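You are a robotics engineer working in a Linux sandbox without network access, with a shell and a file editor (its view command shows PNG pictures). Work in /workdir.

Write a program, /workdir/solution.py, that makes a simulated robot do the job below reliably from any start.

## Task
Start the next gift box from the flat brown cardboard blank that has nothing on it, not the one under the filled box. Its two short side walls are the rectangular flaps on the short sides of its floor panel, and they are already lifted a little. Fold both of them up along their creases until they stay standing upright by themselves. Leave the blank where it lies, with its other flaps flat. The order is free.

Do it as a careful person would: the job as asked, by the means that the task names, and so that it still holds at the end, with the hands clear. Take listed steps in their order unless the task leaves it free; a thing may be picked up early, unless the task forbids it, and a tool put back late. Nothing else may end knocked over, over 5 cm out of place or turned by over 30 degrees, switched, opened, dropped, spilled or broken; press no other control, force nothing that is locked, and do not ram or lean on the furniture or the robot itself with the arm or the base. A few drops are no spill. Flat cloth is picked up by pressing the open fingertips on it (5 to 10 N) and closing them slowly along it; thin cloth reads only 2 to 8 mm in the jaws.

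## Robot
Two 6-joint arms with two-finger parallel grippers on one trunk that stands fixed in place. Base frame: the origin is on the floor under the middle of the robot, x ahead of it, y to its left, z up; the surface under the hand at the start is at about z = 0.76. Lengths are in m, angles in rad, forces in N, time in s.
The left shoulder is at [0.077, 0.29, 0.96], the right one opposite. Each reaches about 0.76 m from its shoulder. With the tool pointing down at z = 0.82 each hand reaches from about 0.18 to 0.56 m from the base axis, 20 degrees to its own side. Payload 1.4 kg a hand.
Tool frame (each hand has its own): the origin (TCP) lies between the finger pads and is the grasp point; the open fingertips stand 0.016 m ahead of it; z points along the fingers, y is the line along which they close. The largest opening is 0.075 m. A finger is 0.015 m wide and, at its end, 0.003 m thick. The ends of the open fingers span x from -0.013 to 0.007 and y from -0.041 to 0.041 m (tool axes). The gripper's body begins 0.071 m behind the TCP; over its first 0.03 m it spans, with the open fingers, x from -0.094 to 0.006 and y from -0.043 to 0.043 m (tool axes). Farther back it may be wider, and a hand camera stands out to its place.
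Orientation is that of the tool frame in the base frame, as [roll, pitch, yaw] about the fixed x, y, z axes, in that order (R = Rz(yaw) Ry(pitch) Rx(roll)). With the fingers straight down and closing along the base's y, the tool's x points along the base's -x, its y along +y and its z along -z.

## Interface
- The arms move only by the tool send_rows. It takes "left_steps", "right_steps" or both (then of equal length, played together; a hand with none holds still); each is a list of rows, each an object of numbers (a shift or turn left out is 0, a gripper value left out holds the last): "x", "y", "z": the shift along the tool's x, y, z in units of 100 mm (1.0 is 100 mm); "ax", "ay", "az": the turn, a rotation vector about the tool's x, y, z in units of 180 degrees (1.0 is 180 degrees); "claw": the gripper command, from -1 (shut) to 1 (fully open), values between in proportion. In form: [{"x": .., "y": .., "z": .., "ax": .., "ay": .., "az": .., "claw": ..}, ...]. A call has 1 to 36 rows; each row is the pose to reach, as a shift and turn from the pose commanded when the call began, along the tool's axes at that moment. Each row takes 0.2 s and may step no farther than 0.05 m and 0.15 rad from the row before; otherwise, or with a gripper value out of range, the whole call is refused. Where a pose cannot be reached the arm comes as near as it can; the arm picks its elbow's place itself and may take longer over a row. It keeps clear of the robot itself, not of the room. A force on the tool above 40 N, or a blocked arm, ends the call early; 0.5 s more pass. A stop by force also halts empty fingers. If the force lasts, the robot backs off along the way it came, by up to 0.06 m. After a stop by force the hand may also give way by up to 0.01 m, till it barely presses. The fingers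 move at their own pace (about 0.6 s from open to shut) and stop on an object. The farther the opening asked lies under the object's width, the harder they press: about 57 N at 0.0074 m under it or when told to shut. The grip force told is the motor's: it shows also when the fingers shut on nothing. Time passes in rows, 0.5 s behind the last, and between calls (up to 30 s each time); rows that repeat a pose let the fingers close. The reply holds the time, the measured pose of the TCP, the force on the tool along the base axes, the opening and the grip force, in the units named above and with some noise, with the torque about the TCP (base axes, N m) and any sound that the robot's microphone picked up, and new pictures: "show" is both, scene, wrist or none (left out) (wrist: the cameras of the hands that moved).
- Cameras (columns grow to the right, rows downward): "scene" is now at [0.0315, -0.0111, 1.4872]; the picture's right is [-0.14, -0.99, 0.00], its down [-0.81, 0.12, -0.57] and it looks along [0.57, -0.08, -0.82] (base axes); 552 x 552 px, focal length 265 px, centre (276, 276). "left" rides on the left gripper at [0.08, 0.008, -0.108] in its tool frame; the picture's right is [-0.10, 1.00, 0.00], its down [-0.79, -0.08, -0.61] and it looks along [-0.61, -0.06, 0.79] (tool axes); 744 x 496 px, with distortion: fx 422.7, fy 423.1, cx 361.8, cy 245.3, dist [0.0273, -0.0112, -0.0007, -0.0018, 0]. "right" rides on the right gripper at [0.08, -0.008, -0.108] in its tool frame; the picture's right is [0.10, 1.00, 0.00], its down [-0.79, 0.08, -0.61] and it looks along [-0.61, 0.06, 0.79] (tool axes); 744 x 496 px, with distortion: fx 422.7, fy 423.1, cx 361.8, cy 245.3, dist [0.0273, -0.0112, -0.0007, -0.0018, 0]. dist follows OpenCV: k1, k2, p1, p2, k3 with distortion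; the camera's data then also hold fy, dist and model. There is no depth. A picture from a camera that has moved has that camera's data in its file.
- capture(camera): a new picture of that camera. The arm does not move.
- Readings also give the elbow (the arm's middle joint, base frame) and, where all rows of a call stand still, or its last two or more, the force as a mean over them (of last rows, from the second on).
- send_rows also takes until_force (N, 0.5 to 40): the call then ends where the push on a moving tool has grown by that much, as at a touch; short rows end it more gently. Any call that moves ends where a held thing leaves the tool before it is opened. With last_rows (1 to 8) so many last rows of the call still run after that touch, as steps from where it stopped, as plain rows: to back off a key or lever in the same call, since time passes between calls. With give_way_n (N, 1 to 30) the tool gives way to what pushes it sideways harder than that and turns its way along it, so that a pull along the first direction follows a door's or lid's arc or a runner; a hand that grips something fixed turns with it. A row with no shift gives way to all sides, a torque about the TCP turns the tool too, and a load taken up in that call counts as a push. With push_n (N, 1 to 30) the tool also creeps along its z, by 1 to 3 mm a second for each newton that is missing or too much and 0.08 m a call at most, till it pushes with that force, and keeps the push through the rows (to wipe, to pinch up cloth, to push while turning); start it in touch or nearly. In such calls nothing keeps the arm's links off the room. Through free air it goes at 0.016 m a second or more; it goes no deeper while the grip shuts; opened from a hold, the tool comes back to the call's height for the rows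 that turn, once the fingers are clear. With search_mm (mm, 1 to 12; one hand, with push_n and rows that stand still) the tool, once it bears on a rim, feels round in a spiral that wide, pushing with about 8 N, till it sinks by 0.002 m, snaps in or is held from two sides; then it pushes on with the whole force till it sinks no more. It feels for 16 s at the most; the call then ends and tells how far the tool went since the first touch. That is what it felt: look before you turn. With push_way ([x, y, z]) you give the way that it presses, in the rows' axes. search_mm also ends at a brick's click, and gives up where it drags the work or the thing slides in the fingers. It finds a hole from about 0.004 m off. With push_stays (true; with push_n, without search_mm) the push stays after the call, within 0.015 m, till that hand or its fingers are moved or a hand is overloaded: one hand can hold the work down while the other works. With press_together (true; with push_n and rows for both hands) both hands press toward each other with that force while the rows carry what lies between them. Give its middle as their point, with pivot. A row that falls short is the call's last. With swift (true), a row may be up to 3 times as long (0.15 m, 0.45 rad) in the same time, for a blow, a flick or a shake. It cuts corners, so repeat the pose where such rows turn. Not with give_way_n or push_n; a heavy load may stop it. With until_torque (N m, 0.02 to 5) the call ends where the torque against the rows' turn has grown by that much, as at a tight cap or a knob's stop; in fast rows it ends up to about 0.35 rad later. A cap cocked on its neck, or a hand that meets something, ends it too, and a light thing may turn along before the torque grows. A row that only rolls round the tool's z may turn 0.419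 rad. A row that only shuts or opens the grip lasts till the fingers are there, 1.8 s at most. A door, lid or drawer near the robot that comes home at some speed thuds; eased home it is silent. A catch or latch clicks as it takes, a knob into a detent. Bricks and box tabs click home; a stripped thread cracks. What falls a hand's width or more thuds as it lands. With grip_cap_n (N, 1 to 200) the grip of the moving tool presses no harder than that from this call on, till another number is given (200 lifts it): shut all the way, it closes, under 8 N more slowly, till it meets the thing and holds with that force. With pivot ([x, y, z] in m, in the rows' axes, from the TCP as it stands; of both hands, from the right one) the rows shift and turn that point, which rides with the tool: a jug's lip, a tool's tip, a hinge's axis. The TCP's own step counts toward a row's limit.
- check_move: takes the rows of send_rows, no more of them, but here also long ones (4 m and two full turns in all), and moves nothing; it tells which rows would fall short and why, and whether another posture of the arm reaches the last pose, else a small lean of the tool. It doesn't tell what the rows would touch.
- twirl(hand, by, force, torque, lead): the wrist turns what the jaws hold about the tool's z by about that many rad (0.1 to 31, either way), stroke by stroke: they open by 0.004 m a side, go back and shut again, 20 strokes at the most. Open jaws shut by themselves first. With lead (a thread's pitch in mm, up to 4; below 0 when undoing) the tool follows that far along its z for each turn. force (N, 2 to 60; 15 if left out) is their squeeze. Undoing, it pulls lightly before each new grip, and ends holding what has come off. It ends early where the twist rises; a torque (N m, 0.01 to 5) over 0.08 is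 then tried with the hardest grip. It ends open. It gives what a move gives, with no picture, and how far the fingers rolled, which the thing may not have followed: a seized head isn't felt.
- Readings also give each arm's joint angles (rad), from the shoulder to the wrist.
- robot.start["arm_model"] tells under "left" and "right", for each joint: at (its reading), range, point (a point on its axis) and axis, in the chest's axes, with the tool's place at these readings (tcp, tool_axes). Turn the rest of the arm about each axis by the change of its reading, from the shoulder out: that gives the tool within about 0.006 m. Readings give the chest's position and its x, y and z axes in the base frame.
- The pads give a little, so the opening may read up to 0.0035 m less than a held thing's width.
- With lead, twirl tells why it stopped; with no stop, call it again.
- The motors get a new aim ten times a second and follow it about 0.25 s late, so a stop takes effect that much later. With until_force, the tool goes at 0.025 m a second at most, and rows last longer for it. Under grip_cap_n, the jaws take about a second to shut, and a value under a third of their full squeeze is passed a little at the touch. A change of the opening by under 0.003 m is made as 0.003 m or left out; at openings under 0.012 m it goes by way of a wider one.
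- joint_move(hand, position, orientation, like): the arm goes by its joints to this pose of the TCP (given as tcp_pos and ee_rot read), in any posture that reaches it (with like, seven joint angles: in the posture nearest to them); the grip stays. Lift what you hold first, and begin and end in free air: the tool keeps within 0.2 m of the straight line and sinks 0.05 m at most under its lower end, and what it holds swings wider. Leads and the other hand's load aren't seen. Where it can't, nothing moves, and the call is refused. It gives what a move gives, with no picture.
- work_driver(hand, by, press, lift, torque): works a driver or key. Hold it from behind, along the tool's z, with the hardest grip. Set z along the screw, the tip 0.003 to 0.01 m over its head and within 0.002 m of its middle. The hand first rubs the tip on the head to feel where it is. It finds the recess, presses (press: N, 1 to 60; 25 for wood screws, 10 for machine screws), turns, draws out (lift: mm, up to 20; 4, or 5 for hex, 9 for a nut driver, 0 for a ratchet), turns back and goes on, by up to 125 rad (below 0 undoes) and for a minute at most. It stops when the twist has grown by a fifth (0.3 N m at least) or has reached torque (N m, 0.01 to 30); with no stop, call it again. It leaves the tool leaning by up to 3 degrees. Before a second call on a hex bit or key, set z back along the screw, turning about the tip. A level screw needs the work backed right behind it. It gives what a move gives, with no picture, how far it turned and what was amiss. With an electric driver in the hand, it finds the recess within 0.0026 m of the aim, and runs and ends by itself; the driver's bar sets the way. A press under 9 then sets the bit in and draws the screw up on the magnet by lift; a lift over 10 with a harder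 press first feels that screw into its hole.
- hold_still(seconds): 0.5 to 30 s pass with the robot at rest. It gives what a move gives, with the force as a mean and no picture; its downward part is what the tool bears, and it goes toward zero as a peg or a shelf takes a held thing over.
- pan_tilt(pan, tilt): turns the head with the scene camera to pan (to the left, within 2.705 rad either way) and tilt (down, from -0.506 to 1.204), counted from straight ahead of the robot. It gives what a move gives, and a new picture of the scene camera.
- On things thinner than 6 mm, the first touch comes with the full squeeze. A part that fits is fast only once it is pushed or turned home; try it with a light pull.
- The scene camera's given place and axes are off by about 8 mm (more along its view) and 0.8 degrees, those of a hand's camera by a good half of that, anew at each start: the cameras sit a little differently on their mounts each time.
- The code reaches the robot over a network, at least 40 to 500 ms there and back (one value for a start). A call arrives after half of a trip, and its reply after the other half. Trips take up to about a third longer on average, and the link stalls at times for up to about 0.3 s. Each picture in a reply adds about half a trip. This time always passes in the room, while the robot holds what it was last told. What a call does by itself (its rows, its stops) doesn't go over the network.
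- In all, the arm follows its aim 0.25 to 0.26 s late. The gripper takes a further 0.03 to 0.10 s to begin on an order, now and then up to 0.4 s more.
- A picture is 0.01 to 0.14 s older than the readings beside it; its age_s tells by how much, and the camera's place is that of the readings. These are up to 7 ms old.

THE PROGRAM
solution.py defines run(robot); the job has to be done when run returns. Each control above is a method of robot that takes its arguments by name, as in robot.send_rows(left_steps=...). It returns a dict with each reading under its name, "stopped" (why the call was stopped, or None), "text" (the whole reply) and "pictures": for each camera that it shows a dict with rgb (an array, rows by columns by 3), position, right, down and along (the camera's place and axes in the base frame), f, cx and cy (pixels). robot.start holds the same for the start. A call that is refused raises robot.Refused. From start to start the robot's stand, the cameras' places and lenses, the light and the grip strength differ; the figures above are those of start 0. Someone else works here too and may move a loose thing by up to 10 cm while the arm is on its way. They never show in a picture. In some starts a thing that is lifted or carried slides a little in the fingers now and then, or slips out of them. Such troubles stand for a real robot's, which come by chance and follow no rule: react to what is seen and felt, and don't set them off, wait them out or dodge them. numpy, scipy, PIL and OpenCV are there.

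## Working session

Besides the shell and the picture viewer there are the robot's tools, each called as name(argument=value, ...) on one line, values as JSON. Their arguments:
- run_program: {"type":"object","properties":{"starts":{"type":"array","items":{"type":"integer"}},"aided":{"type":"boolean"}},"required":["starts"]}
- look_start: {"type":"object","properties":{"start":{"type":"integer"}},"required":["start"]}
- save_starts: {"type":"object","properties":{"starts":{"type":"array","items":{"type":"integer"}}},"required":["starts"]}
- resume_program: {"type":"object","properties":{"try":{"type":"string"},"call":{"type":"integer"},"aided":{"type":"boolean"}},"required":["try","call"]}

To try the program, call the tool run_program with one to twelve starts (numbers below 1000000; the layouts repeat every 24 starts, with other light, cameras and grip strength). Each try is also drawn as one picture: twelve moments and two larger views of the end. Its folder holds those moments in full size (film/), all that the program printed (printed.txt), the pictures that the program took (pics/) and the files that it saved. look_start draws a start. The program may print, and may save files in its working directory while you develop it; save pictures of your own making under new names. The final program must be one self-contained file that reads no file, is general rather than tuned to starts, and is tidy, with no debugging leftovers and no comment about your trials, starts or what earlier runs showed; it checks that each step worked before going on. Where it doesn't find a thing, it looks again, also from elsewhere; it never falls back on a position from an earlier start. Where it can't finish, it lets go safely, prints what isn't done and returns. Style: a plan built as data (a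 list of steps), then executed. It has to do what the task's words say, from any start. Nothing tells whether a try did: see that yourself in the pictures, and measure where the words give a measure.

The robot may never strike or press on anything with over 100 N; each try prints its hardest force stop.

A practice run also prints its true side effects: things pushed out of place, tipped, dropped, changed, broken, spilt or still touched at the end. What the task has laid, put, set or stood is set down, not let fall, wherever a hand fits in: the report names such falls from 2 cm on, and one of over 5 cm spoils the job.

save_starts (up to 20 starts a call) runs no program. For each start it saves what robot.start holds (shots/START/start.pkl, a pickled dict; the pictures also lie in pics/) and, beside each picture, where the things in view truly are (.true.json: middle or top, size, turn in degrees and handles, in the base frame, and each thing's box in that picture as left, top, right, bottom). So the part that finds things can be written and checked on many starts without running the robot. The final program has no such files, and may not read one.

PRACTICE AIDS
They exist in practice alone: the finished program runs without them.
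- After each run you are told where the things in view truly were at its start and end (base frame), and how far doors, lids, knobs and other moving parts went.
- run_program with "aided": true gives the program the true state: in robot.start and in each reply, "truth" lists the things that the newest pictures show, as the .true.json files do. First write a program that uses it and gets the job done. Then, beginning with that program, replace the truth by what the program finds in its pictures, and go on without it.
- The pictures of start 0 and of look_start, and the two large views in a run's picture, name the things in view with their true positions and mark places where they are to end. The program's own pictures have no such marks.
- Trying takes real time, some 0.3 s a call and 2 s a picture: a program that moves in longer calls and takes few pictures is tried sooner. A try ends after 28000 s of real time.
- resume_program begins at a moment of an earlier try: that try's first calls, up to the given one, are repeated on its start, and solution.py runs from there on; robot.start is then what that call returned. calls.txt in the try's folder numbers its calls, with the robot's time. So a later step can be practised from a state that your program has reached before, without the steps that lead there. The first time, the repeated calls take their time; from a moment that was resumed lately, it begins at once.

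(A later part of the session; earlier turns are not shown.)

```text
truly, at the start (base frame, m): lower blank left wall middle [0.385, 0.096, 0.776], turned to 30.0 degrees (shut 90.0, open 0.0); lower blank right wall middle [0.548, -0.067, 0.776], turned to 30.0 degrees (shut 90.0, open 0.0); lower blank front wall middle [0.396, -0.056, 0.761], turned to 0.0 degrees (shut 90.0, open 0.0); lower blank right front tab middle [0.477, -0.141, 0.761], turned to -0.0 degrees (shut 90.0, open 0.0); lower blank left front tab middle [0.311, 0.025, 0.761], turned to 0.0 degrees (shut 90.0, open 0.0); flat box blank middle [0.467, 0.014, 0.761], turned -45.0 degrees; lower blank left back tab middle [0.452, 0.17, 0.761], turned to 0.0 degrees (shut 90.0, open 0.0); gift with a red bow middle [0.356, 0.436, 0.859], turned -44.0 degrees; lower blank back wall middle [0.537, 0.085, 0.761], turned to 0.0 degrees (shut 90.0, open 0.0); lower blank left lid wing middle [0.524, 0.226, 0.761], turned to 0.0 degrees (shut 90.0, open 0.0); lower blank right back tab middle [0.623, -0.001, 0.761], turned to 0.0 degrees (shut 90.0, open 0.0); maroon gift middle [0.355, 0.438, 0.792], turned -45.0 degrees; lower blank lid middle [0.607, 0.154, 0.761], turned to -0.0 degrees (shut 90.0, open 0.0); lower blank right lid wing middle [0.679, 0.071, 0.761], turned to 0.0 degrees (shut 90.0, open 0.0); lower blank tuck flap middle [0.663, 0.211, 0.761], turned to -0.0 degrees (shut 90.0, open 0.0)
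truly, at the end (base frame, m): lower blank left wall middle [0.404, 0.076, 0.791], turned to 89.8 degrees (shut 90.0, open 0.0); lower blank right wall middle [0.532, -0.05, 0.791], turned to 89.8 degrees (shut 90.0, open 0.0); gift with a red bow middle [0.356, 0.436, 0.859], turned -44.0 degrees; maroon gift middle [0.355, 0.438, 0.792], turned -45.0 degrees; lower blank left back tab middle [0.453, 0.169, 0.761], turned to 0.0 degrees (shut 90.0, open 0.0); lower blank left lid wing middle [0.525, 0.225, 0.761], turned to 0.0 degrees (shut 90.0, open 0.0); lower blank right front tab middle [0.479, -0.142, 0.761], turned to 0.0 degrees (shut 90.0, open 0.0); gift with a pink bow middle [0.494, 0.571, 0.859], turned -46.0 degrees; lower blank front wall middle [0.398, -0.057, 0.761], turned to 0.0 degrees (shut 90.0, open 0.0); lower blank left front tab middle [0.313, 0.023, 0.761], turned to 0.0 degrees (shut 90.0, open 0.0); lower blank back wall middle [0.538, 0.084, 0.761], turned to 0.0 degrees (shut 90.0, open 0.0); flat box blank middle [0.468, 0.013, 0.761], turned -45.0 degrees; lower blank lid middle [0.608, 0.153, 0.761], turned to -0.0 degrees (shut 90.0, open 0.0)
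truly, parts that move: lower blank left wall turns from 90 (shut) to 0 (open) degrees: 30 at the start, 29.9 to 89.8 on the way, 89.8 at the end; lower blank right wall turns from 90 (shut) to 0 (open) degrees: 30 at the start, 30 to 89.8 on the way, 89.8 at the end; lower blank front wall turns from 90 (shut) to 0 (open) degrees: 0 at the start, 0 to 0 on the way, 0 at the end; lower blank right front tab turns from 90 (shut) to 0 (open) degrees: -0 at the start, -0 to -0 on the way, 0 at the end; lower blank left front tab turns from 90 (shut) to 0 (open) degrees: 0 at the start, 0 to 0 on the way, 0 at the end; lower blank left back tab turns from 90 (shut) to 0 (open) degrees: 0 at the start, 0 to 0.1 on the way, 0 at the end; lower blank back wall turns from 90 (shut) to 0 (open) degrees: 0 at the start, 0 to 0 on the way, 0 at the end; lower blank left lid wing turns from 90 (shut) to 0 (open) degrees: 0 at the start, 0 to 0 on the way, 0 at the end
Both side walls stand upright.

start 107: the program ran to its end; ended at 114 s after 75 calls; force stops 0; side effects: none; picture: runs/024_start107/film.png
truly, at the start (base frame, m): lower blank left wall middle [0.35, 0.131, 0.776], turned to 30.0 degrees (shut 90.0, open 0.0); lower blank right wall middle [0.513, -0.032, 0.776], turned to 30.0 degrees (shut 90.0, open 0.0); lower blank front wall middle [0.361, -0.021, 0.761], turned to 0.0 degrees (shut 90.0, open 0.0); lower blank right front tab middle [0.442, -0.106, 0.761], turned to -0.0 degrees (shut 90.0, open 0.0); lower blank left back tab middle [0.417, 0.206, 0.761], turned to 0.0 degrees (shut 90.0, open 0.0); lower blank left front tab middle [0.276, 0.06, 0.761], turned to 0.0 degrees (shut 90.0, open 0.0); gift with a red bow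 middle [0.32, 0.472, 0.859], turned -44.0 degrees; flat box blank middle [0.431, 0.049, 0.761], turned -45.0 degrees; lower blank left lid wing middle [0.488, 0.262, 0.761], turned to 0.0 degrees (shut 90.0, open 0.0); maroon gift middle [0.32, 0.474, 0.792], turned -45.0 degrees; lower blank back wall middle [0.502, 0.12, 0.761], turned to 0.0 degrees (shut 90.0, open 0.0); lower blank lid middle [0.571, 0.19, 0.761], turned to -0.0 degrees (shut 90.0, open 0.0); lower blank right back tab middle [0.588, 0.035, 0.761], turned to 0.0 degrees (shut 90.0, open 0.0); lower blank tuck flap middle [0.628, 0.246, 0.761], turned to -0.0 degrees (shut 90.0, open 0.0); gift with a pink bow middle [0.458, 0.607, 0.859], turned -46.0 degrees; lower blank right lid wing middle [0.643, 0.107, 0.761], turned to 0.0 degrees (shut 90.0, open 0.0)
truly, at the end (base frame, m): lower blank left wall middle [0.369, 0.114, 0.791], turned to 89.8 degrees (shut 90.0, open 0.0); lower blank right wall middle [0.496, -0.013, 0.791], turned to 89.9 degrees (shut 90.0, open 0.0); gift with a red bow middle [0.32, 0.472, 0.859], turned -44.0 degrees; maroon gift middle [0.32, 0.474, 0.792], turned -45.0 degrees; lower blank left back tab middle [0.418, 0.207, 0.761], turned to 0.0 degrees (shut 90.0, open 0.0); lower blank left lid wing middle [0.49, 0.263, 0.761], turned to 0.0 degrees (shut 90.0, open 0.0); lower blank right front tab middle [0.442, -0.105, 0.761], turned to 0.0 degrees (shut 90.0, open 0.0); lower blank left front tab middle [0.277, 0.061, 0.761], turned to 0.0 degrees (shut 90.0, open 0.0); lower blank back wall middle [0.503, 0.121, 0.761], turned to 0.0 degrees (shut 90.0, open 0.0); gift with a pink bow middle [0.458, 0.607, 0.859], turned -46.0 degrees; flat box blank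 middle [0.432, 0.051, 0.761], turned -45.0 degrees; lower blank front wall middle [0.362, -0.02, 0.761], turned to 0.0 degrees (shut 90.0, open 0.0); lower blank lid middle [0.573, 0.19, 0.761], turned to -0.0 degrees (shut 90.0, open 0.0); gift with a pink knot middle [0.456, 0.607, 0.792], turned -45.0 degrees; lower blank tuck flap middle [0.629, 0.247, 0.761], turned to 0.0 degrees (shut 90.0, open 0.0)
truly, parts that move: lower blank left wall turns from 90 (shut) to 0 (open) degrees: 30 at the start, 29.9 to 89.8 on the way, 89.8 at the end; lower blank right wall turns from 90 (shut) to 0 (open) degrees: 30 at the start, 30 to 89.9 on the way, 89.9 at the end; lower blank front wall turns from 90 (shut) to 0 (open) degrees: 0 at the start, 0 to 0 on the way, 0 at the end; lower blank right front tab turns from 90 (shut) to 0 (open) degrees: -0 at the start, -0 to -0 on the way, 0 at the end; lower blank left back tab turns from 90 (shut) to 0 (open) degrees: 0 at the start, 0 to 0 on the way, 0 at the end; lower blank left front tab turns from 90 (shut) to 0 (open) degrees: 0 at the start, 0 to 0 on the way, 0 at the end; lower blank left lid wing turns from 90 (shut) to 0 (open) degrees: 0 at the start, 0 to 0 on the way, 0 at the end; lower blank back wall turns from 90 (shut) to 0 (open) degrees: 0 at the start, 0 to 0 on the way, 0 at the end
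Both side walls stand upright.

start 108: the program ran to its end; ended at 108 s after 73 calls; force stops 0; side effects: none; picture: runs/024_start108/film.png
truly, at the start (base frame, m): lower blank left wall middle [0.385, 0.096, 0.776], turned to 30.0 degrees (shut 90.0, open 0.0); lower blank right wall middle [0.548, -0.067, 0.776], turned to 30.0 degrees (shut 90.0, open 0.0); lower blank left front tab middle [0.311, 0.025, 0.761], turned to 0.0 degrees (shut 90.0, open 0.0); lower blank left back tab middle [0.452, 0.17, 0.761], turned to 0.0 degrees (shut 90.0, open 0.0); lower blank front wall middle [0.396, -0.056, 0.761], turned to 0.0 degrees (shut 90.0, open 0.0); lower blank right front tab middle [0.477, -0.141, 0.761], turned to -0.0 degrees (shut 90.0, open 0.0); gift with a red bow middle [0.356, 0.436, 0.859], turned -44.0 degrees; flat box blank middle [0.467, 0.014, 0.761], turned -45.0 degrees; lower blank left lid wing middle [0.524, 0.226, 0.761], turned to 0.0 degrees (shut 90.0, open 0.0); lower blank back wall middle [0.537, 0.085, 0.761], turned to 0.0 degrees (shut 90.0, open 0.0); maroon gift middle [0.355, 0.438, 0.792], turned -45.0 degrees; lower blank lid middle [0.607, 0.154, 0.761], turned to -0.0 degrees (shut 90.0, open 0.0); lower blank right back tab middle [0.623, -0.001, 0.761], turned to 0.0 degrees (shut 90.0, open 0.0); lower blank tuck flap middle [0.663, 0.211, 0.761], turned to -0.0 degrees (shut 90.0, open 0.0)
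truly, at the end (base frame, m): lower blank left wall middle [0.404, 0.077, 0.791], turned to 90.3 degrees (shut 90.0, open 0.0); lower blank right wall middle [0.531, -0.049, 0.791], turned to 90.0 degrees (shut 90.0, open 0.0); gift with a red bow middle [0.356, 0.436, 0.859], turned -44.0 degrees; maroon gift middle [0.355, 0.438, 0.792], turned -45.0 degrees; lower blank left back tab middle [0.453, 0.17, 0.761], turned to 0.0 degrees (shut 90.0, open 0.0); lower blank left lid wing middle [0.524, 0.226, 0.761], turned to 0.0 degrees (shut 90.0, open 0.0); lower blank right front tab middle [0.479, -0.141, 0.761], turned to 0.0 degrees (shut 90.0, open 0.0); gift with a pink bow middle [0.494, 0.571, 0.859], turned -46.0 degrees; lower blank front wall middle [0.398, -0.057, 0.761], turned to 0.0 degrees (shut 90.0, open 0.0); lower blank left front tab middle [0.313, 0.024, 0.761], turned to 0.0 degrees (shut 90.0, open 0.0); lower blank back wall middle [0.538, 0.085, 0.761], turned to 0.0 degrees (shut 90.0, open 0.0); flat box blank middle [0.468, 0.014, 0.761], turned -45.0 degrees; lower blank lid middle [0.607, 0.155, 0.761], turned to -0.0 degrees (shut 90.0, open 0.0)
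truly, parts that move: lower blank left wall turns from 90 (shut) to 0 (open) degrees: 30 at the start, 29.9 to 90.3 on the way, 90.3 at the end; lower blank right wall turns from 90 (shut) to 0 (open) degrees: 30 at the start, 30 to 90 on the way, 90 at the end; lower blank left front tab turns from 90 (shut) to 0 (open) degrees: 0 at the start, 0 to 0 on the way, 0 at the end; lower blank left back tab turns from 90 (shut) to 0 (open) degrees: 0 at the start, 0 to 0 on the way, 0 at the end; lower blank front wall turns from 90 (shut) to 0 (open) degrees: 0 at the start, 0 to 0 on the way, 0 at the end; lower blank right front tab turns from 90 (shut) to 0 (open) degrees: -0 at the start, -0 to -0 on the way, 0 at the end; lower blank left lid wing turns from 90 (shut) to 0 (open) degrees: 0 at the start, 0 to 0 on the way, 0 at the end; lower blank back wall turns from 90 (shut) to 0 (open) degrees: 0 at the start, 0 to 0 on the way, 0 at the end
Both side walls stand upright.

start 109: the program ran to its end; ended at 108 s after 73 calls; force stops 0; side effects: none; picture: runs/024_start109/film.png
truly, at the start (base frame, m): lower blank left wall middle [0.35, 0.131, 0.776], turned to 30.0 degrees (shut 90.0, open 0.0); lower blank right wall middle [0.513, -0.032, 0.776], turned to 30.0 degrees (shut 90.0, open 0.0); lower blank left back tab middle [0.417, 0.206, 0.761], turned to 0.0 degrees (shut 90.0, open 0.0); lower blank left front tab middle [0.276, 0.06, 0.761], turned to 0.0 degrees (shut 90.0, open 0.0); lower blank left lid wing middle [0.488, 0.262, 0.761], turned to 0.0 degrees (shut 90.0, open 0.0); gift with a red bow middle [0.32, 0.472, 0.859], turned -44.0 degrees; lower blank front wall middle [0.361, -0.021, 0.761], turned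 to 0.0 degrees (shut 90.0, open 0.0); flat box blank middle [0.431, 0.05, 0.761], turned -45.0 degrees; lower blank back wall middle [0.502, 0.12, 0.761], turned to 0.0 degrees (shut 90.0, open 0.0); maroon gift middle [0.319, 0.474, 0.792], turned -45.0 degrees; lower blank right front tab middle [0.442, -0.106, 0.761], turned to -0.0 degrees (shut 90.0, open 0.0); lower blank lid middle [0.571, 0.19, 0.761], turned to -0.0 degrees (shut 90.0, open 0.0); lower blank tuck flap middle [0.628, 0.246, 0.761], turned to -0.0 degrees (shut 90.0, open 0.0); lower blank right back tab middle [0.588, 0.035, 0.761], turned to 0.0 degrees (shut 90.0, open 0.0); lower blank right lid wing middle [0.643, 0.107, 0.761], turned to 0.0 degrees (shut 90.0, open 0.0); gift with a pink bow middle [0.458, 0.607, 0.859], turned -46.0 degrees
truly, at the end (base frame, m): lower blank left wall middle [0.368, 0.115, 0.791], turned to 89.4 degrees (shut 90.0, open 0.0); lower blank right wall middle [0.494, -0.013, 0.791], turned to 89.8 degrees (shut 90.0, open 0.0); gift with a red bow middle [0.32, 0.472, 0.859], turned -44.0 degrees; maroon gift middle [0.319, 0.474, 0.792], turned -45.0 degrees; lower blank left back tab middle [0.418, 0.208, 0.761], turned to 0.0 degrees (shut 90.0, open 0.0); lower blank left lid wing middle [0.49, 0.263, 0.761], turned to 0.0 degrees (shut 90.0, open 0.0); lower blank right front tab middle [0.441, -0.104, 0.761], turned to 0.0 degrees (shut 90.0, open 0.0); lower blank left front tab middle [0.276, 0.063, 0.761], turned to 0.0 degrees (shut 90.0, open 0.0); lower blank back wall middle [0.502, 0.121, 0.761], turned to 0.0 degrees (shut 90.0, open 0.0); gift with a pink bow middle [0.458, 0.607, 0.859], turned -46.0 degrees; flat box blank middle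 [0.431, 0.051, 0.761], turned -45.0 degrees; lower blank front wall middle [0.361, -0.019, 0.761], turned to 0.0 degrees (shut 90.0, open 0.0); lower blank lid middle [0.572, 0.19, 0.761], turned to -0.0 degrees (shut 90.0, open 0.0); lower blank tuck flap middle [0.629, 0.246, 0.761], turned to 0.0 degrees (shut 90.0, open 0.0)
truly, parts that move: lower blank left wall turns from 90 (shut) to 0 (open) degrees: 30 at the start, 29.9 to 89.4 on the way, 89.4 at the end; lower blank right wall turns from 90 (shut) to 0 (open) degrees: 30 at the start, 30 to 89.8 on the way, 89.8 at the end; lower blank left back tab turns from 90 (shut) to 0 (open) degrees: 0 at the start, 0 to 0 on the way, 0 at the end; lower blank left front tab turns from 90 (shut) to 0 (open) degrees: 0 at the start, 0 to 0 on the way, 0 at the end; lower blank left lid wing turns from 90 (shut) to 0 (open) degrees: 0 at the start, 0 to 0 on the way, 0 at the end; lower blank front wall turns from 90 (shut) to 0 (open) degrees: 0 at the start, 0 to 0 on the way, 0 at the end; lower blank back wall turns from 90 (shut) to 0 (open) degrees: 0 at the start, 0 to 0 on the way, 0 at the end; lower blank right front tab turns from 90 (shut) to 0 (open) degrees: -0 at the start, -0 to -0 on the way, 0 at the end
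Both side walls stand upright.

start 110: the program ran to its end; ended at 118 s after 73 calls; force stops 0; side effects: none; picture: runs/024_start110/film.png
truly, at the start (base frame, m): lower blank left wall middle [0.385, 0.096, 0.776], turned to 30.0 degrees (shut 90.0, open 0.0); lower blank right wall middle [0.548, -0.067, 0.776], turned to 30.0 degrees (shut 90.0, open 0.0); lower blank front wall middle [0.396, -0.056, 0.761], turned to 0.0 degrees (shut 90.0, open 0.0); lower blank left front tab middle [0.311, 0.025, 0.761], turned to 0.0 degrees (shut 90.0, open 0.0); lower blank right front tab middle [0.477, -0.141, 0.761], turned to -0.0 degrees (shut 90.0, open 0.0); flat box blank middle [0.467, 0.014, 0.761], turned -45.0 degrees; lower blank left back tab middle [0.452, 0.17, 0.761], turned to 0.0 degrees (shut 90.0, open 0.0); gift with a red bow middle [0.356, 0.436, 0.859], turned -44.0 degrees; lower blank back wall middle [0.537, 0.085, 0.761], turned to 0.0 degrees (shut 90.0, open 0.0); lower blank left lid wing middle [0.524, 0.226, 0.761], turned to 0.0 degrees (shut 90.0, open 0.0); lower blank right back tab middle [0.623, -0.001, 0.761], turned to 0.0 degrees (shut 90.0, open 0.0); maroon gift middle [0.355, 0.438, 0.792], turned -45.0 degrees; lower blank lid middle [0.607, 0.154, 0.761], turned to -0.0 degrees (shut 90.0, open 0.0); lower blank right lid wing middle [0.679, 0.071, 0.761], turned to 0.0 degrees (shut 90.0, open 0.0)
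truly, at the end (base frame, m): lower blank left wall middle [0.405, 0.079, 0.791], turned to 88.9 degrees (shut 90.0, open 0.0); lower blank right wall middle [0.532, -0.05, 0.791], turned to 88.7 degrees (shut 90.0, open 0.0); gift with a red bow middle [0.356, 0.436, 0.859], turned -44.0 degrees; maroon gift middle [0.355, 0.438, 0.792], turned -45.0 degrees; lower blank left back tab middle [0.454, 0.171, 0.761], turned to 0.1 degrees (shut 90.0, open 0.0); lower blank right front tab middle [0.478, -0.141, 0.761], turned to 0.0 degrees (shut 90.0, open 0.0); lower blank left lid wing middle [0.526, 0.226, 0.761], turned to 0.0 degrees (shut 90.0, open 0.0); gift with a pink bow middle [0.494, 0.571, 0.859], turned -46.0 degrees; lower blank front wall middle [0.398, -0.056, 0.761], turned to 0.0 degrees (shut 90.0, open 0.0); lower blank left front tab middle [0.313, 0.026, 0.761], turned to 0.0 degrees (shut 90.0, open 0.0); lower blank back wall middle [0.539, 0.085, 0.761], turned to 0.0 degrees (shut 90.0, open 0.0); flat box blank middle [0.468, 0.015, 0.761], turned -45.0 degrees; lower blank lid middle [0.609, 0.154, 0.761], turned to -0.0 degrees (shut 90.0, open 0.0)
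truly, parts that move: lower blank left wall turns from 90 (shut) to 0 (open) degrees: 30 at the start, 29.8 to 88.9 on the way, 88.9 at the end; lower blank right wall turns from 90 (shut) to 0 (open) degrees: 30 at the start, 30 to 88.7 on the way, 88.7 at the end; lower blank front wall turns from 90 (shut) to 0 (open) degrees: 0 at the start, 0 to 0 on the way, 0 at the end; lower blank left front tab turns from 90 (shut) to 0 (open) degrees: 0 at the start, 0 to 0 on the way, 0 at the end; lower blank right front tab turns from 90 (shut) to 0 (open) degrees: -0 at the start, -0 to -0 on the way, 0 at the end; lower blank left back tab turns from 90 (shut) to 0 (open) degrees: 0 at the start, 0 to 0.1 on the way, 0.1 at the end; lower blank back wall turns from 90 (shut) to 0 (open) degrees: 0 at the start, 0 to 0 on the way, 0 at the end; lower blank left lid wing turns from 90 (shut) to 0 (open) degrees: 0 at the start, 0 to 0 on the way, 0 at the end
Both side walls stand upright.

start 111: the program ran to its end; ended at 105 s after 72 calls; force stops 0; side effects: none; picture: runs/024_start111/film.png
truly, at the start (base frame, m): lower blank left wall middle [0.385, 0.096, 0.776], turned to 30.0 degrees (shut 90.0, open 0.0); lower blank right wall middle [0.548, -0.067, 0.776], turned to 30.0 degrees (shut 90.0, open 0.0); gift with a red bow middle [0.356, 0.436, 0.859], turned -44.0 degrees; maroon gift middle [0.355, 0.438, 0.792], turned -45.0 degrees; piece of tape middle [0.344, 0.658, 0.836], turned -53.0 degrees; lower blank front wall middle [0.396, -0.056, 0.761], turned to 0.0 degrees (shut 90.0, open 0.0); gift with a pink bow middle [0.494, 0.571, 0.859], turned -46.0 degrees; lower blank left front tab middle [0.311, 0.025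, 0.761], turned to 0.0 degrees (shut 90.0, open 0.0); lower blank right front tab middle [0.477, -0.141, 0.761], turned to -0.0 degrees (shut 90.0, open 0.0); gift with a pink knot middle [0.491, 0.572, 0.792], turned -45.0 degrees; tape dispenser middle [0.388, 0.692, 0.805], turned -53.0 degrees; tape roll middle [0.418, 0.715, 0.838], turned to -0.0 degrees (shut 0.0, open 360.0); flat box blank middle [0.467, 0.014, 0.761], turned -45.0 degrees; upper blank right wall middle [0.24, 0.75, 0.761], turned to 0.0 degrees (shut 90.0, open 0.0); lower blank back wall middle [0.537, 0.085, 0.761], turned to 0.0 degrees (shut 90.0, open 0.0); stray paper strip middle [0.383, 0.78, 0.76], its own corners [[0.398, 0.81, 0.76], [0.364, 0.752, 0.76], [0.368, 0.75, 0.76], [0.403, 0.808, 0.76]], 100% lying open
truly, at the end (base frame, m): lower blank left wall middle [0.405, 0.076, 0.791], turned to 90.5 degrees (shut 90.0, open 0.0); lower blank right wall middle [0.533, -0.05, 0.791], turned to 89.7 degrees (shut 90.0, open 0.0); gift with a red bow middle [0.356, 0.436, 0.859], turned -44.0 degrees; maroon gift middle [0.355, 0.438, 0.792], turned -45.0 degrees; lower blank left back tab middle [0.453, 0.17, 0.761], turned to 0.0 degrees (shut 90.0, open 0.0); lower blank left lid wing middle [0.525, 0.226, 0.761], turned to 0.0 degrees (shut 90.0, open 0.0); lower blank right front tab middle [0.48, -0.142, 0.761], turned to 0.0 degrees (shut 90.0, open 0.0); gift with a pink bow middle [0.494, 0.571, 0.859], turned -46.0 degrees; lower blank front wall middle [0.399, -0.057, 0.761], turned to 0.0 degrees (shut 90.0, open 0.0); lower blank left front tab middle [0.313, 0.023, 0.761], turned to 0.0 degrees (shut 90.0, open 0.0); lower blank back wall middle [0.539, 0.084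, 0.761], turned to 0.0 degrees (shut 90.0, open 0.0); flat box blank middle [0.469, 0.013, 0.761], turned -45.0 degrees; lower blank lid middle [0.608, 0.154, 0.761], turned to -0.0 degrees (shut 90.0, open 0.0)
truly, parts that move: lower blank left wall turns from 90 (shut) to 0 (open) degrees: 30 at the start, 29.9 to 90.5 on the way, 90.5 at the end; lower blank right wall turns from 90 (shut) to 0 (open) degrees: 30 at the start, 30 to 89.7 on the way, 89.7 at the end; lower blank front wall turns from 90 (shut) to 0 (open) degrees: 0 at the start, 0 to 0.1 on the way, 0 at the end; lower blank left front tab turns from 90 (shut) to 0 (open) degrees: 0 at the start, 0 to 0 on the way, 0 at the end; lower blank right front tab turns from 90 (shut) to 0 (open) degrees: -0 at the start, -0 to -0 on the way, 0 at the end; tape roll turns from 0 (shut) to 360 (open) degrees: -0 at the start, -0 to -0 on the way, -0 at the end; upper blank right wall turns from 90 (shut) to 0 (open) degrees: 0 at the start, 0 to 0 on the way, 0 at the end; lower blank back wall turns from 90 (shut) to 0 (open) degrees: 0 at the start, 0 to 0 on the way, 0 at the end
Both side walls stand upright.
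```

View /workdir/runs/024_start102/film.png

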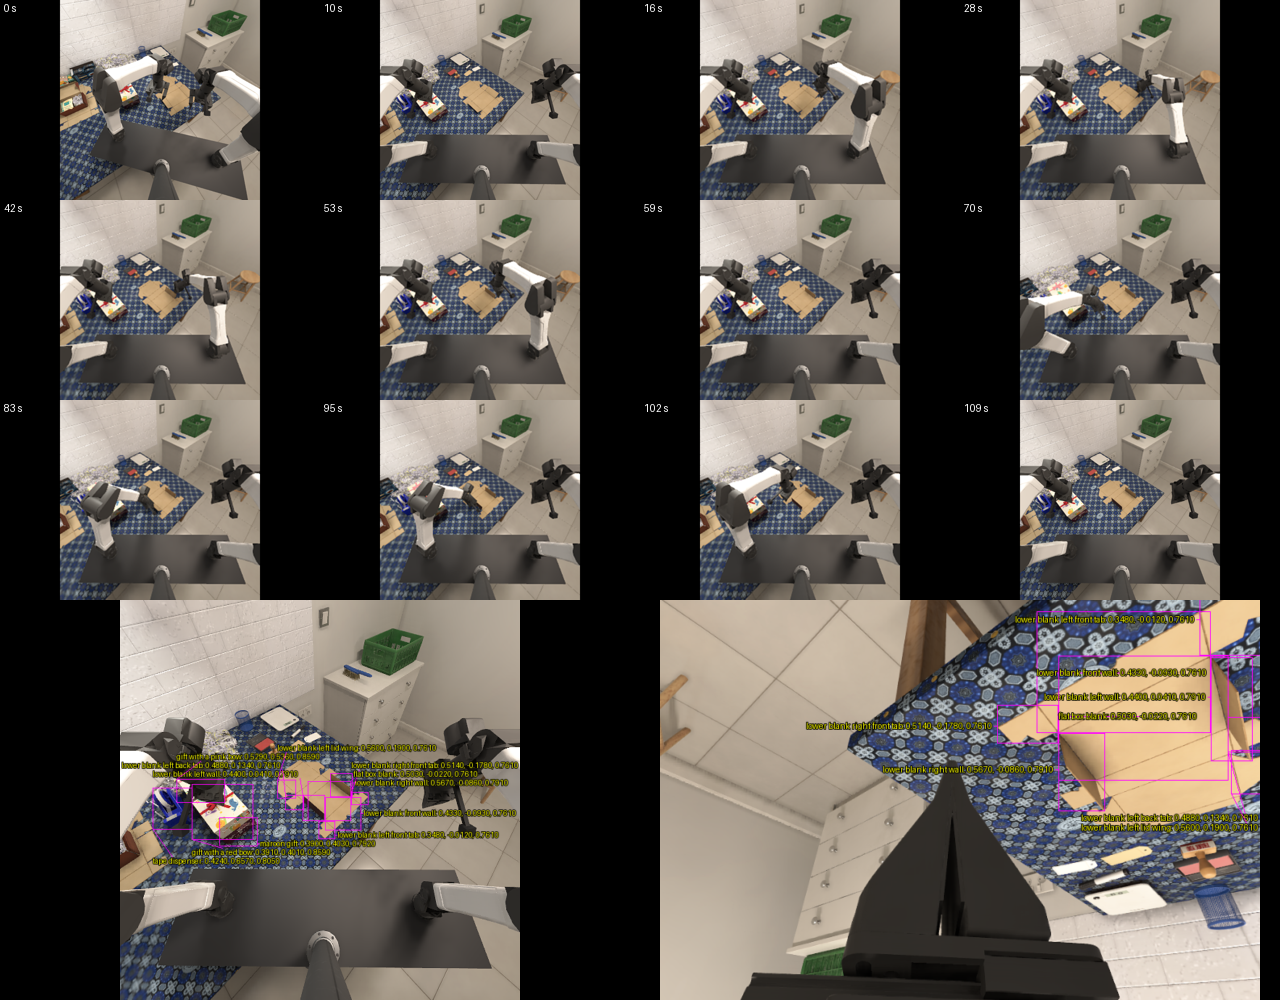

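```bash
cd /workdir; for d in runs/024_start*; do echo $d $(cat $d/printed.txt | tr '\n' '|'); done; ls runs/024_start102 runs/024_start102/film; cat runs/024_start102/calls.txt | cut -c1-140 | head -80
```

```text
runs/024_start100 Both side walls stand upright.|
runs/024_start101 Both side walls stand upright.|
runs/024_start102 Both side walls stand upright.|
runs/024_start103 Both side walls stand upright.|
runs/024_start104 Both side walls stand upright.|
runs/024_start105 Both side walls stand upright.|
runs/024_start106 Both side walls stand upright.|
runs/024_start107 Both side walls stand upright.|
runs/024_start108 Both side walls stand upright.|
runs/024_start109 Both side walls stand upright.|
runs/024_start110 Both side walls stand upright.|
runs/024_start111 Both side walls stand upright.|
runs/024_start102:
calls.txt
film
film.png
pics
printed.txt
solution.py

runs/024_start102/film:
00_0s.png
01_10s.png
02_16s.png
03_28s.png
04_42s.png
05_53s.png
06_59s.png
07_70s.png
08_83s.png
09_95s.png
10_102s.png
11_109s.png
1 1.6 s send_rows
2 4.6 s send_rows
3 6.2 s send_rows
4 8.8 s send_rows
5 10.0 s pan_tilt
6 14.2 s send_rows
7 14.3 s capture
8 16.4 s send_rows
9 16.4 s capture
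10 20.0 s send_rows
11 20.1 s capture
12 22.7 s send_rows
13 22.9 s capture
14 26.2 s send_rows
15 26.3 s capture
16 28.4 s send_rows
17 28.6 s capture
18 30.7 s send_rows
19 30.8 s capture
20 33.0 s send_rows
21 33.1 s capture
22 35.3 s send_rows
23 35.4 s capture
24 37.5 s send_rows
25 37.6 s capture
26 39.8 s send_rows
27 39.9 s capture
28 42.1 s send_rows
29 42.2 s capture
30 44.1 s send_rows
31 44.3 s capture
32 45.9 s send_rows
33 46.0 s capture
34 47.8 s send_rows
35 50.4 s send_rows
36 53.2 s send_rows
37 53.3 s capture
38 55.5 s send_rows
39 58.7 s send_rows
40 62.7 s send_rows
41 63.0 s capture
42 65.0 s send_rows
43 65.1 s capture
44 70.0 s send_rows
45 70.1 s capture
46 72.5 s send_rows
47 72.6 s capture
48 75.5 s send_rows
49 75.6 s capture
50 77.8 s send_rows
51 77.9 s capture
52 80.3 s send_rows
53 80.3 s capture
54 82.6 s send_rows
55 82.7 s capture
56 84.9 s send_rows
57 85.0 s capture
58 87.4 s send_rows
59 87.5 s capture
60 89.7 s send_rows
61 89.8 s capture
62 91.6 s send_rows
63 91.7 s capture
64 93.2 s send_rows
65 93.3 s capture
66 95.1 s send_rows
67 97.7 s send_rows
68 102.2 s send_rows
69 102.2 s capture
70 104.5 s send_rows
71 107.5 s send_rows
72 108.6 s pan_tilt
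```

run_program(starts=[1210,4877,15033,27754,60119,88442,130567,250981,377216,512348,733905,999871], aided=false)

```text
start 1210: the program ran to its end; ended at 125 s after 76 calls; force stops 0; side effects: none; picture: runs/025_start1210/film.png
truly, at the start (base frame, m): lower blank left wall middle [0.385, 0.096, 0.776], turned to 30.0 degrees (shut 90.0, open 0.0); lower blank right wall middle [0.548, -0.067, 0.776], turned to 30.0 degrees (shut 90.0, open 0.0); lower blank front wall middle [0.396, -0.056, 0.761], turned to 0.0 degrees (shut 90.0, open 0.0); lower blank right front tab middle [0.477, -0.141, 0.761], turned to -0.0 degrees (shut 90.0, open 0.0); lower blank left front tab middle [0.311, 0.025, 0.761], turned to 0.0 degrees (shut 90.0, open 0.0); flat box blank middle [0.467, 0.014, 0.761], turned -45.0 degrees; lower blank left back tab middle [0.452, 0.17, 0.761], turned to 0.0 degrees (shut 90.0, open 0.0); lower blank back wall middle [0.537, 0.085, 0.761], turned to 0.0 degrees (shut 90.0, open 0.0); lower blank left lid wing middle [0.524, 0.226, 0.761], turned to 0.0 degrees (shut 90.0, open 0.0); lower blank right back tab middle [0.623, -0.001, 0.761], turned to 0.0 degrees (shut 90.0, open 0.0); gift with a red bow middle [0.356, 0.436, 0.859], turned -44.0 degrees; lower blank lid middle [0.607, 0.154, 0.761], turned to -0.0 degrees (shut 90.0, open 0.0); maroon gift middle [0.355, 0.438, 0.792], turned -45.0 degrees; lower blank right lid wing middle [0.679, 0.071, 0.761], turned to 0.0 degrees (shut 90.0, open 0.0); lower blank tuck flap middle [0.663, 0.211, 0.761], turned to -0.0 degrees (shut 90.0, open 0.0)
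truly, at the end (base frame, m): lower blank left wall middle [0.403, 0.076, 0.791], turned to 89.2 degrees (shut 90.0, open 0.0); lower blank right wall middle [0.531, -0.051, 0.791], turned to 89.3 degrees (shut 90.0, open 0.0); gift with a red bow middle [0.356, 0.436, 0.859], turned -44.0 degrees; maroon gift middle [0.355, 0.438, 0.792], turned -45.0 degrees; lower blank left back tab middle [0.452, 0.169, 0.761], turned to 0.0 degrees (shut 90.0, open 0.0); lower blank left lid wing middle [0.524, 0.224, 0.761], turned to 0.0 degrees (shut 90.0, open 0.0); lower blank right front tab middle [0.478, -0.143, 0.761], turned to 0.0 degrees (shut 90.0, open 0.0); gift with a pink bow middle [0.494, 0.571, 0.859], turned -46.0 degrees; lower blank front wall middle [0.397, -0.058, 0.761], turned to 0.0 degrees (shut 90.0, open 0.0); lower blank left front tab middle [0.312, 0.023, 0.761], turned to 0.0 degrees (shut 90.0, open 0.0); lower blank back wall middle [0.537, 0.083, 0.761], turned to 0.0 degrees (shut 90.0, open 0.0); flat box blank middle [0.467, 0.012, 0.761], turned -45.0 degrees; lower blank lid middle [0.607, 0.152, 0.761], turned to -0.0 degrees (shut 90.0, open 0.0)
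truly, parts that move: lower blank left wall turns from 90 (shut) to 0 (open) degrees: 30 at the start, 29.8 to 89.2 on the way, 89.2 at the end; lower blank right wall turns from 90 (shut) to 0 (open) degrees: 30 at the start, 30 to 89.3 on the way, 89.3 at the end; lower blank front wall turns from 90 (shut) to 0 (open) degrees: 0 at the start, 0 to 0 on the way, 0 at the end; lower blank right front tab turns from 90 (shut) to 0 (open) degrees: -0 at the start, -0 to -0 on the way, 0 at the end; lower blank left front tab turns from 90 (shut) to 0 (open) degrees: 0 at the start, 0 to 0 on the way, 0 at the end; lower blank left back tab turns from 90 (shut) to 0 (open) degrees: 0 at the start, 0 to 0 on the way, 0 at the end; lower blank back wall turns from 90 (shut) to 0 (open) degrees: 0 at the start, 0 to 0 on the way, 0 at the end; lower blank left lid wing turns from 90 (shut) to 0 (open) degrees: 0 at the start, 0 to 0 on the way, 0 at the end
Both side walls stand upright.

start 4877: the program ran to its end; ended at 139 s after 74 calls; force stops 0; side effects: none; picture: runs/025_start4877/film.png
truly, at the start (base frame, m): lower blank left wall middle [0.385, 0.096, 0.776], turned to 30.0 degrees (shut 90.0, open 0.0); lower blank right wall middle [0.548, -0.067, 0.776], turned to 30.0 degrees (shut 90.0, open 0.0); lower blank left back tab middle [0.452, 0.171, 0.761], turned to 0.0 degrees (shut 90.0, open 0.0); lower blank left front tab middle [0.311, 0.025, 0.761], turned to 0.0 degrees (shut 90.0, open 0.0); lower blank left lid wing middle [0.524, 0.226, 0.761], turned to 0.0 degrees (shut 90.0, open 0.0); lower blank front wall middle [0.396, -0.056, 0.761], turned to 0.0 degrees (shut 90.0, open 0.0); flat box blank middle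 [0.467, 0.014, 0.761], turned -45.0 degrees; gift with a red bow middle [0.355, 0.436, 0.859], turned -44.0 degrees; lower blank back wall middle [0.537, 0.085, 0.761], turned to 0.0 degrees (shut 90.0, open 0.0); lower blank right front tab middle [0.477, -0.141, 0.761], turned to -0.0 degrees (shut 90.0, open 0.0); maroon gift middle [0.355, 0.439, 0.792], turned -45.0 degrees; lower blank lid middle [0.607, 0.154, 0.761], turned to -0.0 degrees (shut 90.0, open 0.0); lower blank tuck flap middle [0.663, 0.211, 0.761], turned to -0.0 degrees (shut 90.0, open 0.0); lower blank right back tab middle [0.623, 0.0, 0.761], turned to 0.0 degrees (shut 90.0, open 0.0); lower blank right lid wing middle [0.679, 0.072, 0.761], turned to 0.0 degrees (shut 90.0, open 0.0); gift with a pink bow middle [0.493, 0.572, 0.859], turned -46.0 degrees
truly, at the end (base frame, m): lower blank left wall middle [0.405, 0.077, 0.791], turned to 89.8 degrees (shut 90.0, open 0.0); lower blank right wall middle [0.532, -0.05, 0.791], turned to 89.4 degrees (shut 90.0, open 0.0); gift with a red bow middle [0.355, 0.436, 0.859], turned -44.0 degrees; maroon gift middle [0.355, 0.439, 0.792], turned -45.0 degrees; lower blank left back tab middle [0.454, 0.169, 0.761], turned to 0.0 degrees (shut 90.0, open 0.0); lower blank left lid wing middle [0.525, 0.225, 0.761], turned to 0.0 degrees (shut 90.0, open 0.0); lower blank right front tab middle [0.479, -0.142, 0.761], turned to 0.0 degrees (shut 90.0, open 0.0); gift with a pink bow middle [0.493, 0.572, 0.859], turned -46.0 degrees; lower blank front wall middle [0.398, -0.057, 0.761], turned to 0.0 degrees (shut 90.0, open 0.0); lower blank left front tab middle [0.313, 0.023, 0.761], turned to 0.0 degrees (shut 90.0, open 0.0); lower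 blank back wall middle [0.539, 0.084, 0.761], turned to 0.0 degrees (shut 90.0, open 0.0); flat box blank middle [0.469, 0.013, 0.761], turned -45.0 degrees; lower blank lid middle [0.608, 0.153, 0.761], turned to -0.0 degrees (shut 90.0, open 0.0)
truly, parts that move: lower blank left wall turns from 90 (shut) to 0 (open) degrees: 30 at the start, 29.8 to 89.8 on the way, 89.8 at the end; lower blank right wall turns from 90 (shut) to 0 (open) degrees: 30 at the start, 30 to 89.4 on the way, 89.4 at the end; lower blank left back tab turns from 90 (shut) to 0 (open) degrees: 0 at the start, 0 to 0 on the way, 0 at the end; lower blank left front tab turns from 90 (shut) to 0 (open) degrees: 0 at the start, 0 to 0 on the way, 0 at the end; lower blank left lid wing turns from 90 (shut) to 0 (open) degrees: 0 at the start, 0 to 0 on the way, 0 at the end; lower blank front wall turns from 90 (shut) to 0 (open) degrees: 0 at the start, 0 to 0 on the way, 0 at the end; lower blank back wall turns from 90 (shut) to 0 (open) degrees: 0 at the start, 0 to 0 on the way, 0 at the end; lower blank right front tab turns from 90 (shut) to 0 (open) degrees: -0 at the start, -0 to -0 on the way, 0 at the end
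Both side walls stand upright.

start 15033: the program ran to its end; ended at 118 s after 74 calls; force stops 0; side effects: none; picture: runs/025_start15033/film.png
truly, at the start (base frame, m): lower blank left wall middle [0.35, 0.131, 0.776], turned to 30.0 degrees (shut 90.0, open 0.0); lower blank right wall middle [0.513, -0.032, 0.776], turned to 30.0 degrees (shut 90.0, open 0.0); lower blank left back tab middle [0.417, 0.206, 0.761], turned to 0.0 degrees (shut 90.0, open 0.0); lower blank front wall middle [0.361, -0.021, 0.761], turned to 0.0 degrees (shut 90.0, open 0.0); lower blank right front tab middle [0.442, -0.106, 0.761], turned to -0.0 degrees (shut 90.0, open 0.0); lower blank left front tab middle [0.276, 0.06, 0.761], turned to 0.0 degrees (shut 90.0, open 0.0); lower blank left lid wing middle [0.488, 0.262, 0.761], turned to 0.0 degrees (shut 90.0, open 0.0); flat box blank middle [0.431, 0.049, 0.761], turned -45.0 degrees; lower blank back wall middle [0.502, 0.12, 0.761], turned to 0.0 degrees (shut 90.0, open 0.0); gift with a red bow middle [0.32, 0.472, 0.859], turned -44.0 degrees; maroon gift middle [0.32, 0.474, 0.792], turned -45.0 degrees; lower blank lid middle [0.571, 0.19, 0.761], turned to -0.0 degrees (shut 90.0, open 0.0); lower blank tuck flap middle [0.628, 0.246, 0.761], turned to -0.0 degrees (shut 90.0, open 0.0); lower blank right back tab middle [0.588, 0.035, 0.761], turned to 0.0 degrees (shut 90.0, open 0.0); lower blank right lid wing middle [0.643, 0.107, 0.761], turned to 0.0 degrees (shut 90.0, open 0.0); gift with a pink bow middle [0.458, 0.607, 0.859], turned -46.0 degrees
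truly, at the end (base frame, m): lower blank left wall middle [0.368, 0.115, 0.791], turned to 90.0 degrees (shut 90.0, open 0.0); lower blank right wall middle [0.493, -0.014, 0.791], turned to 89.1 degrees (shut 90.0, open 0.0); gift with a red bow middle [0.32, 0.472, 0.859], turned -44.0 degrees; maroon gift middle [0.32, 0.474, 0.792], turned -45.0 degrees; lower blank left back tab middle [0.418, 0.207, 0.761], turned to 0.0 degrees (shut 90.0, open 0.0); lower blank left lid wing middle [0.49, 0.262, 0.761], turned to 0.0 degrees (shut 90.0, open 0.0); lower blank right front tab middle [0.439, -0.104, 0.761], turned to 0.0 degrees (shut 90.0, open 0.0); lower blank left front tab middle [0.275, 0.064, 0.761], turned to 0.0 degrees (shut 90.0, open 0.0); lower blank back wall middle [0.502, 0.12, 0.761], turned to 0.0 degrees (shut 90.0, open 0.0); gift with a pink bow middle [0.458, 0.607, 0.859], turned -46.0 degrees; flat box blank middle [0.43, 0.051, 0.761], turned -46.0 degrees; lower blank lid middle [0.572, 0.189, 0.761], turned to -0.0 degrees (shut 90.0, open 0.0); lower blank front wall middle [0.359, -0.018, 0.761], turned to 0.0 degrees (shut 90.0, open 0.0); lower blank tuck flap middle [0.629, 0.245, 0.761], turned to 0.0 degrees (shut 90.0, open 0.0)
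truly, parts that move: lower blank left wall turns from 90 (shut) to 0 (open) degrees: 30 at the start, 29.9 to 90 on the way, 90 at the end; lower blank right wall turns from 90 (shut) to 0 (open) degrees: 30 at the start, 30 to 89.1 on the way, 89.1 at the end; lower blank left back tab turns from 90 (shut) to 0 (open) degrees: 0 at the start, 0 to 0 on the way, 0 at the end; lower blank front wall turns from 90 (shut) to 0 (open) degrees: 0 at the start, 0 to 0 on the way, 0 at the end; lower blank right front tab turns from 90 (shut) to 0 (open) degrees: -0 at the start, -0 to -0 on the way, 0 at the end; lower blank left front tab turns from 90 (shut) to 0 (open) degrees: 0 at the start, 0 to 0 on the way, 0 at the end; lower blank left lid wing turns from 90 (shut) to 0 (open) degrees: 0 at the start, 0 to 0 on the way, 0 at the end; lower blank back wall turns from 90 (shut) to 0 (open) degrees: 0 at the start, 0 to 0 on the way, 0 at the end
Both side walls stand upright.

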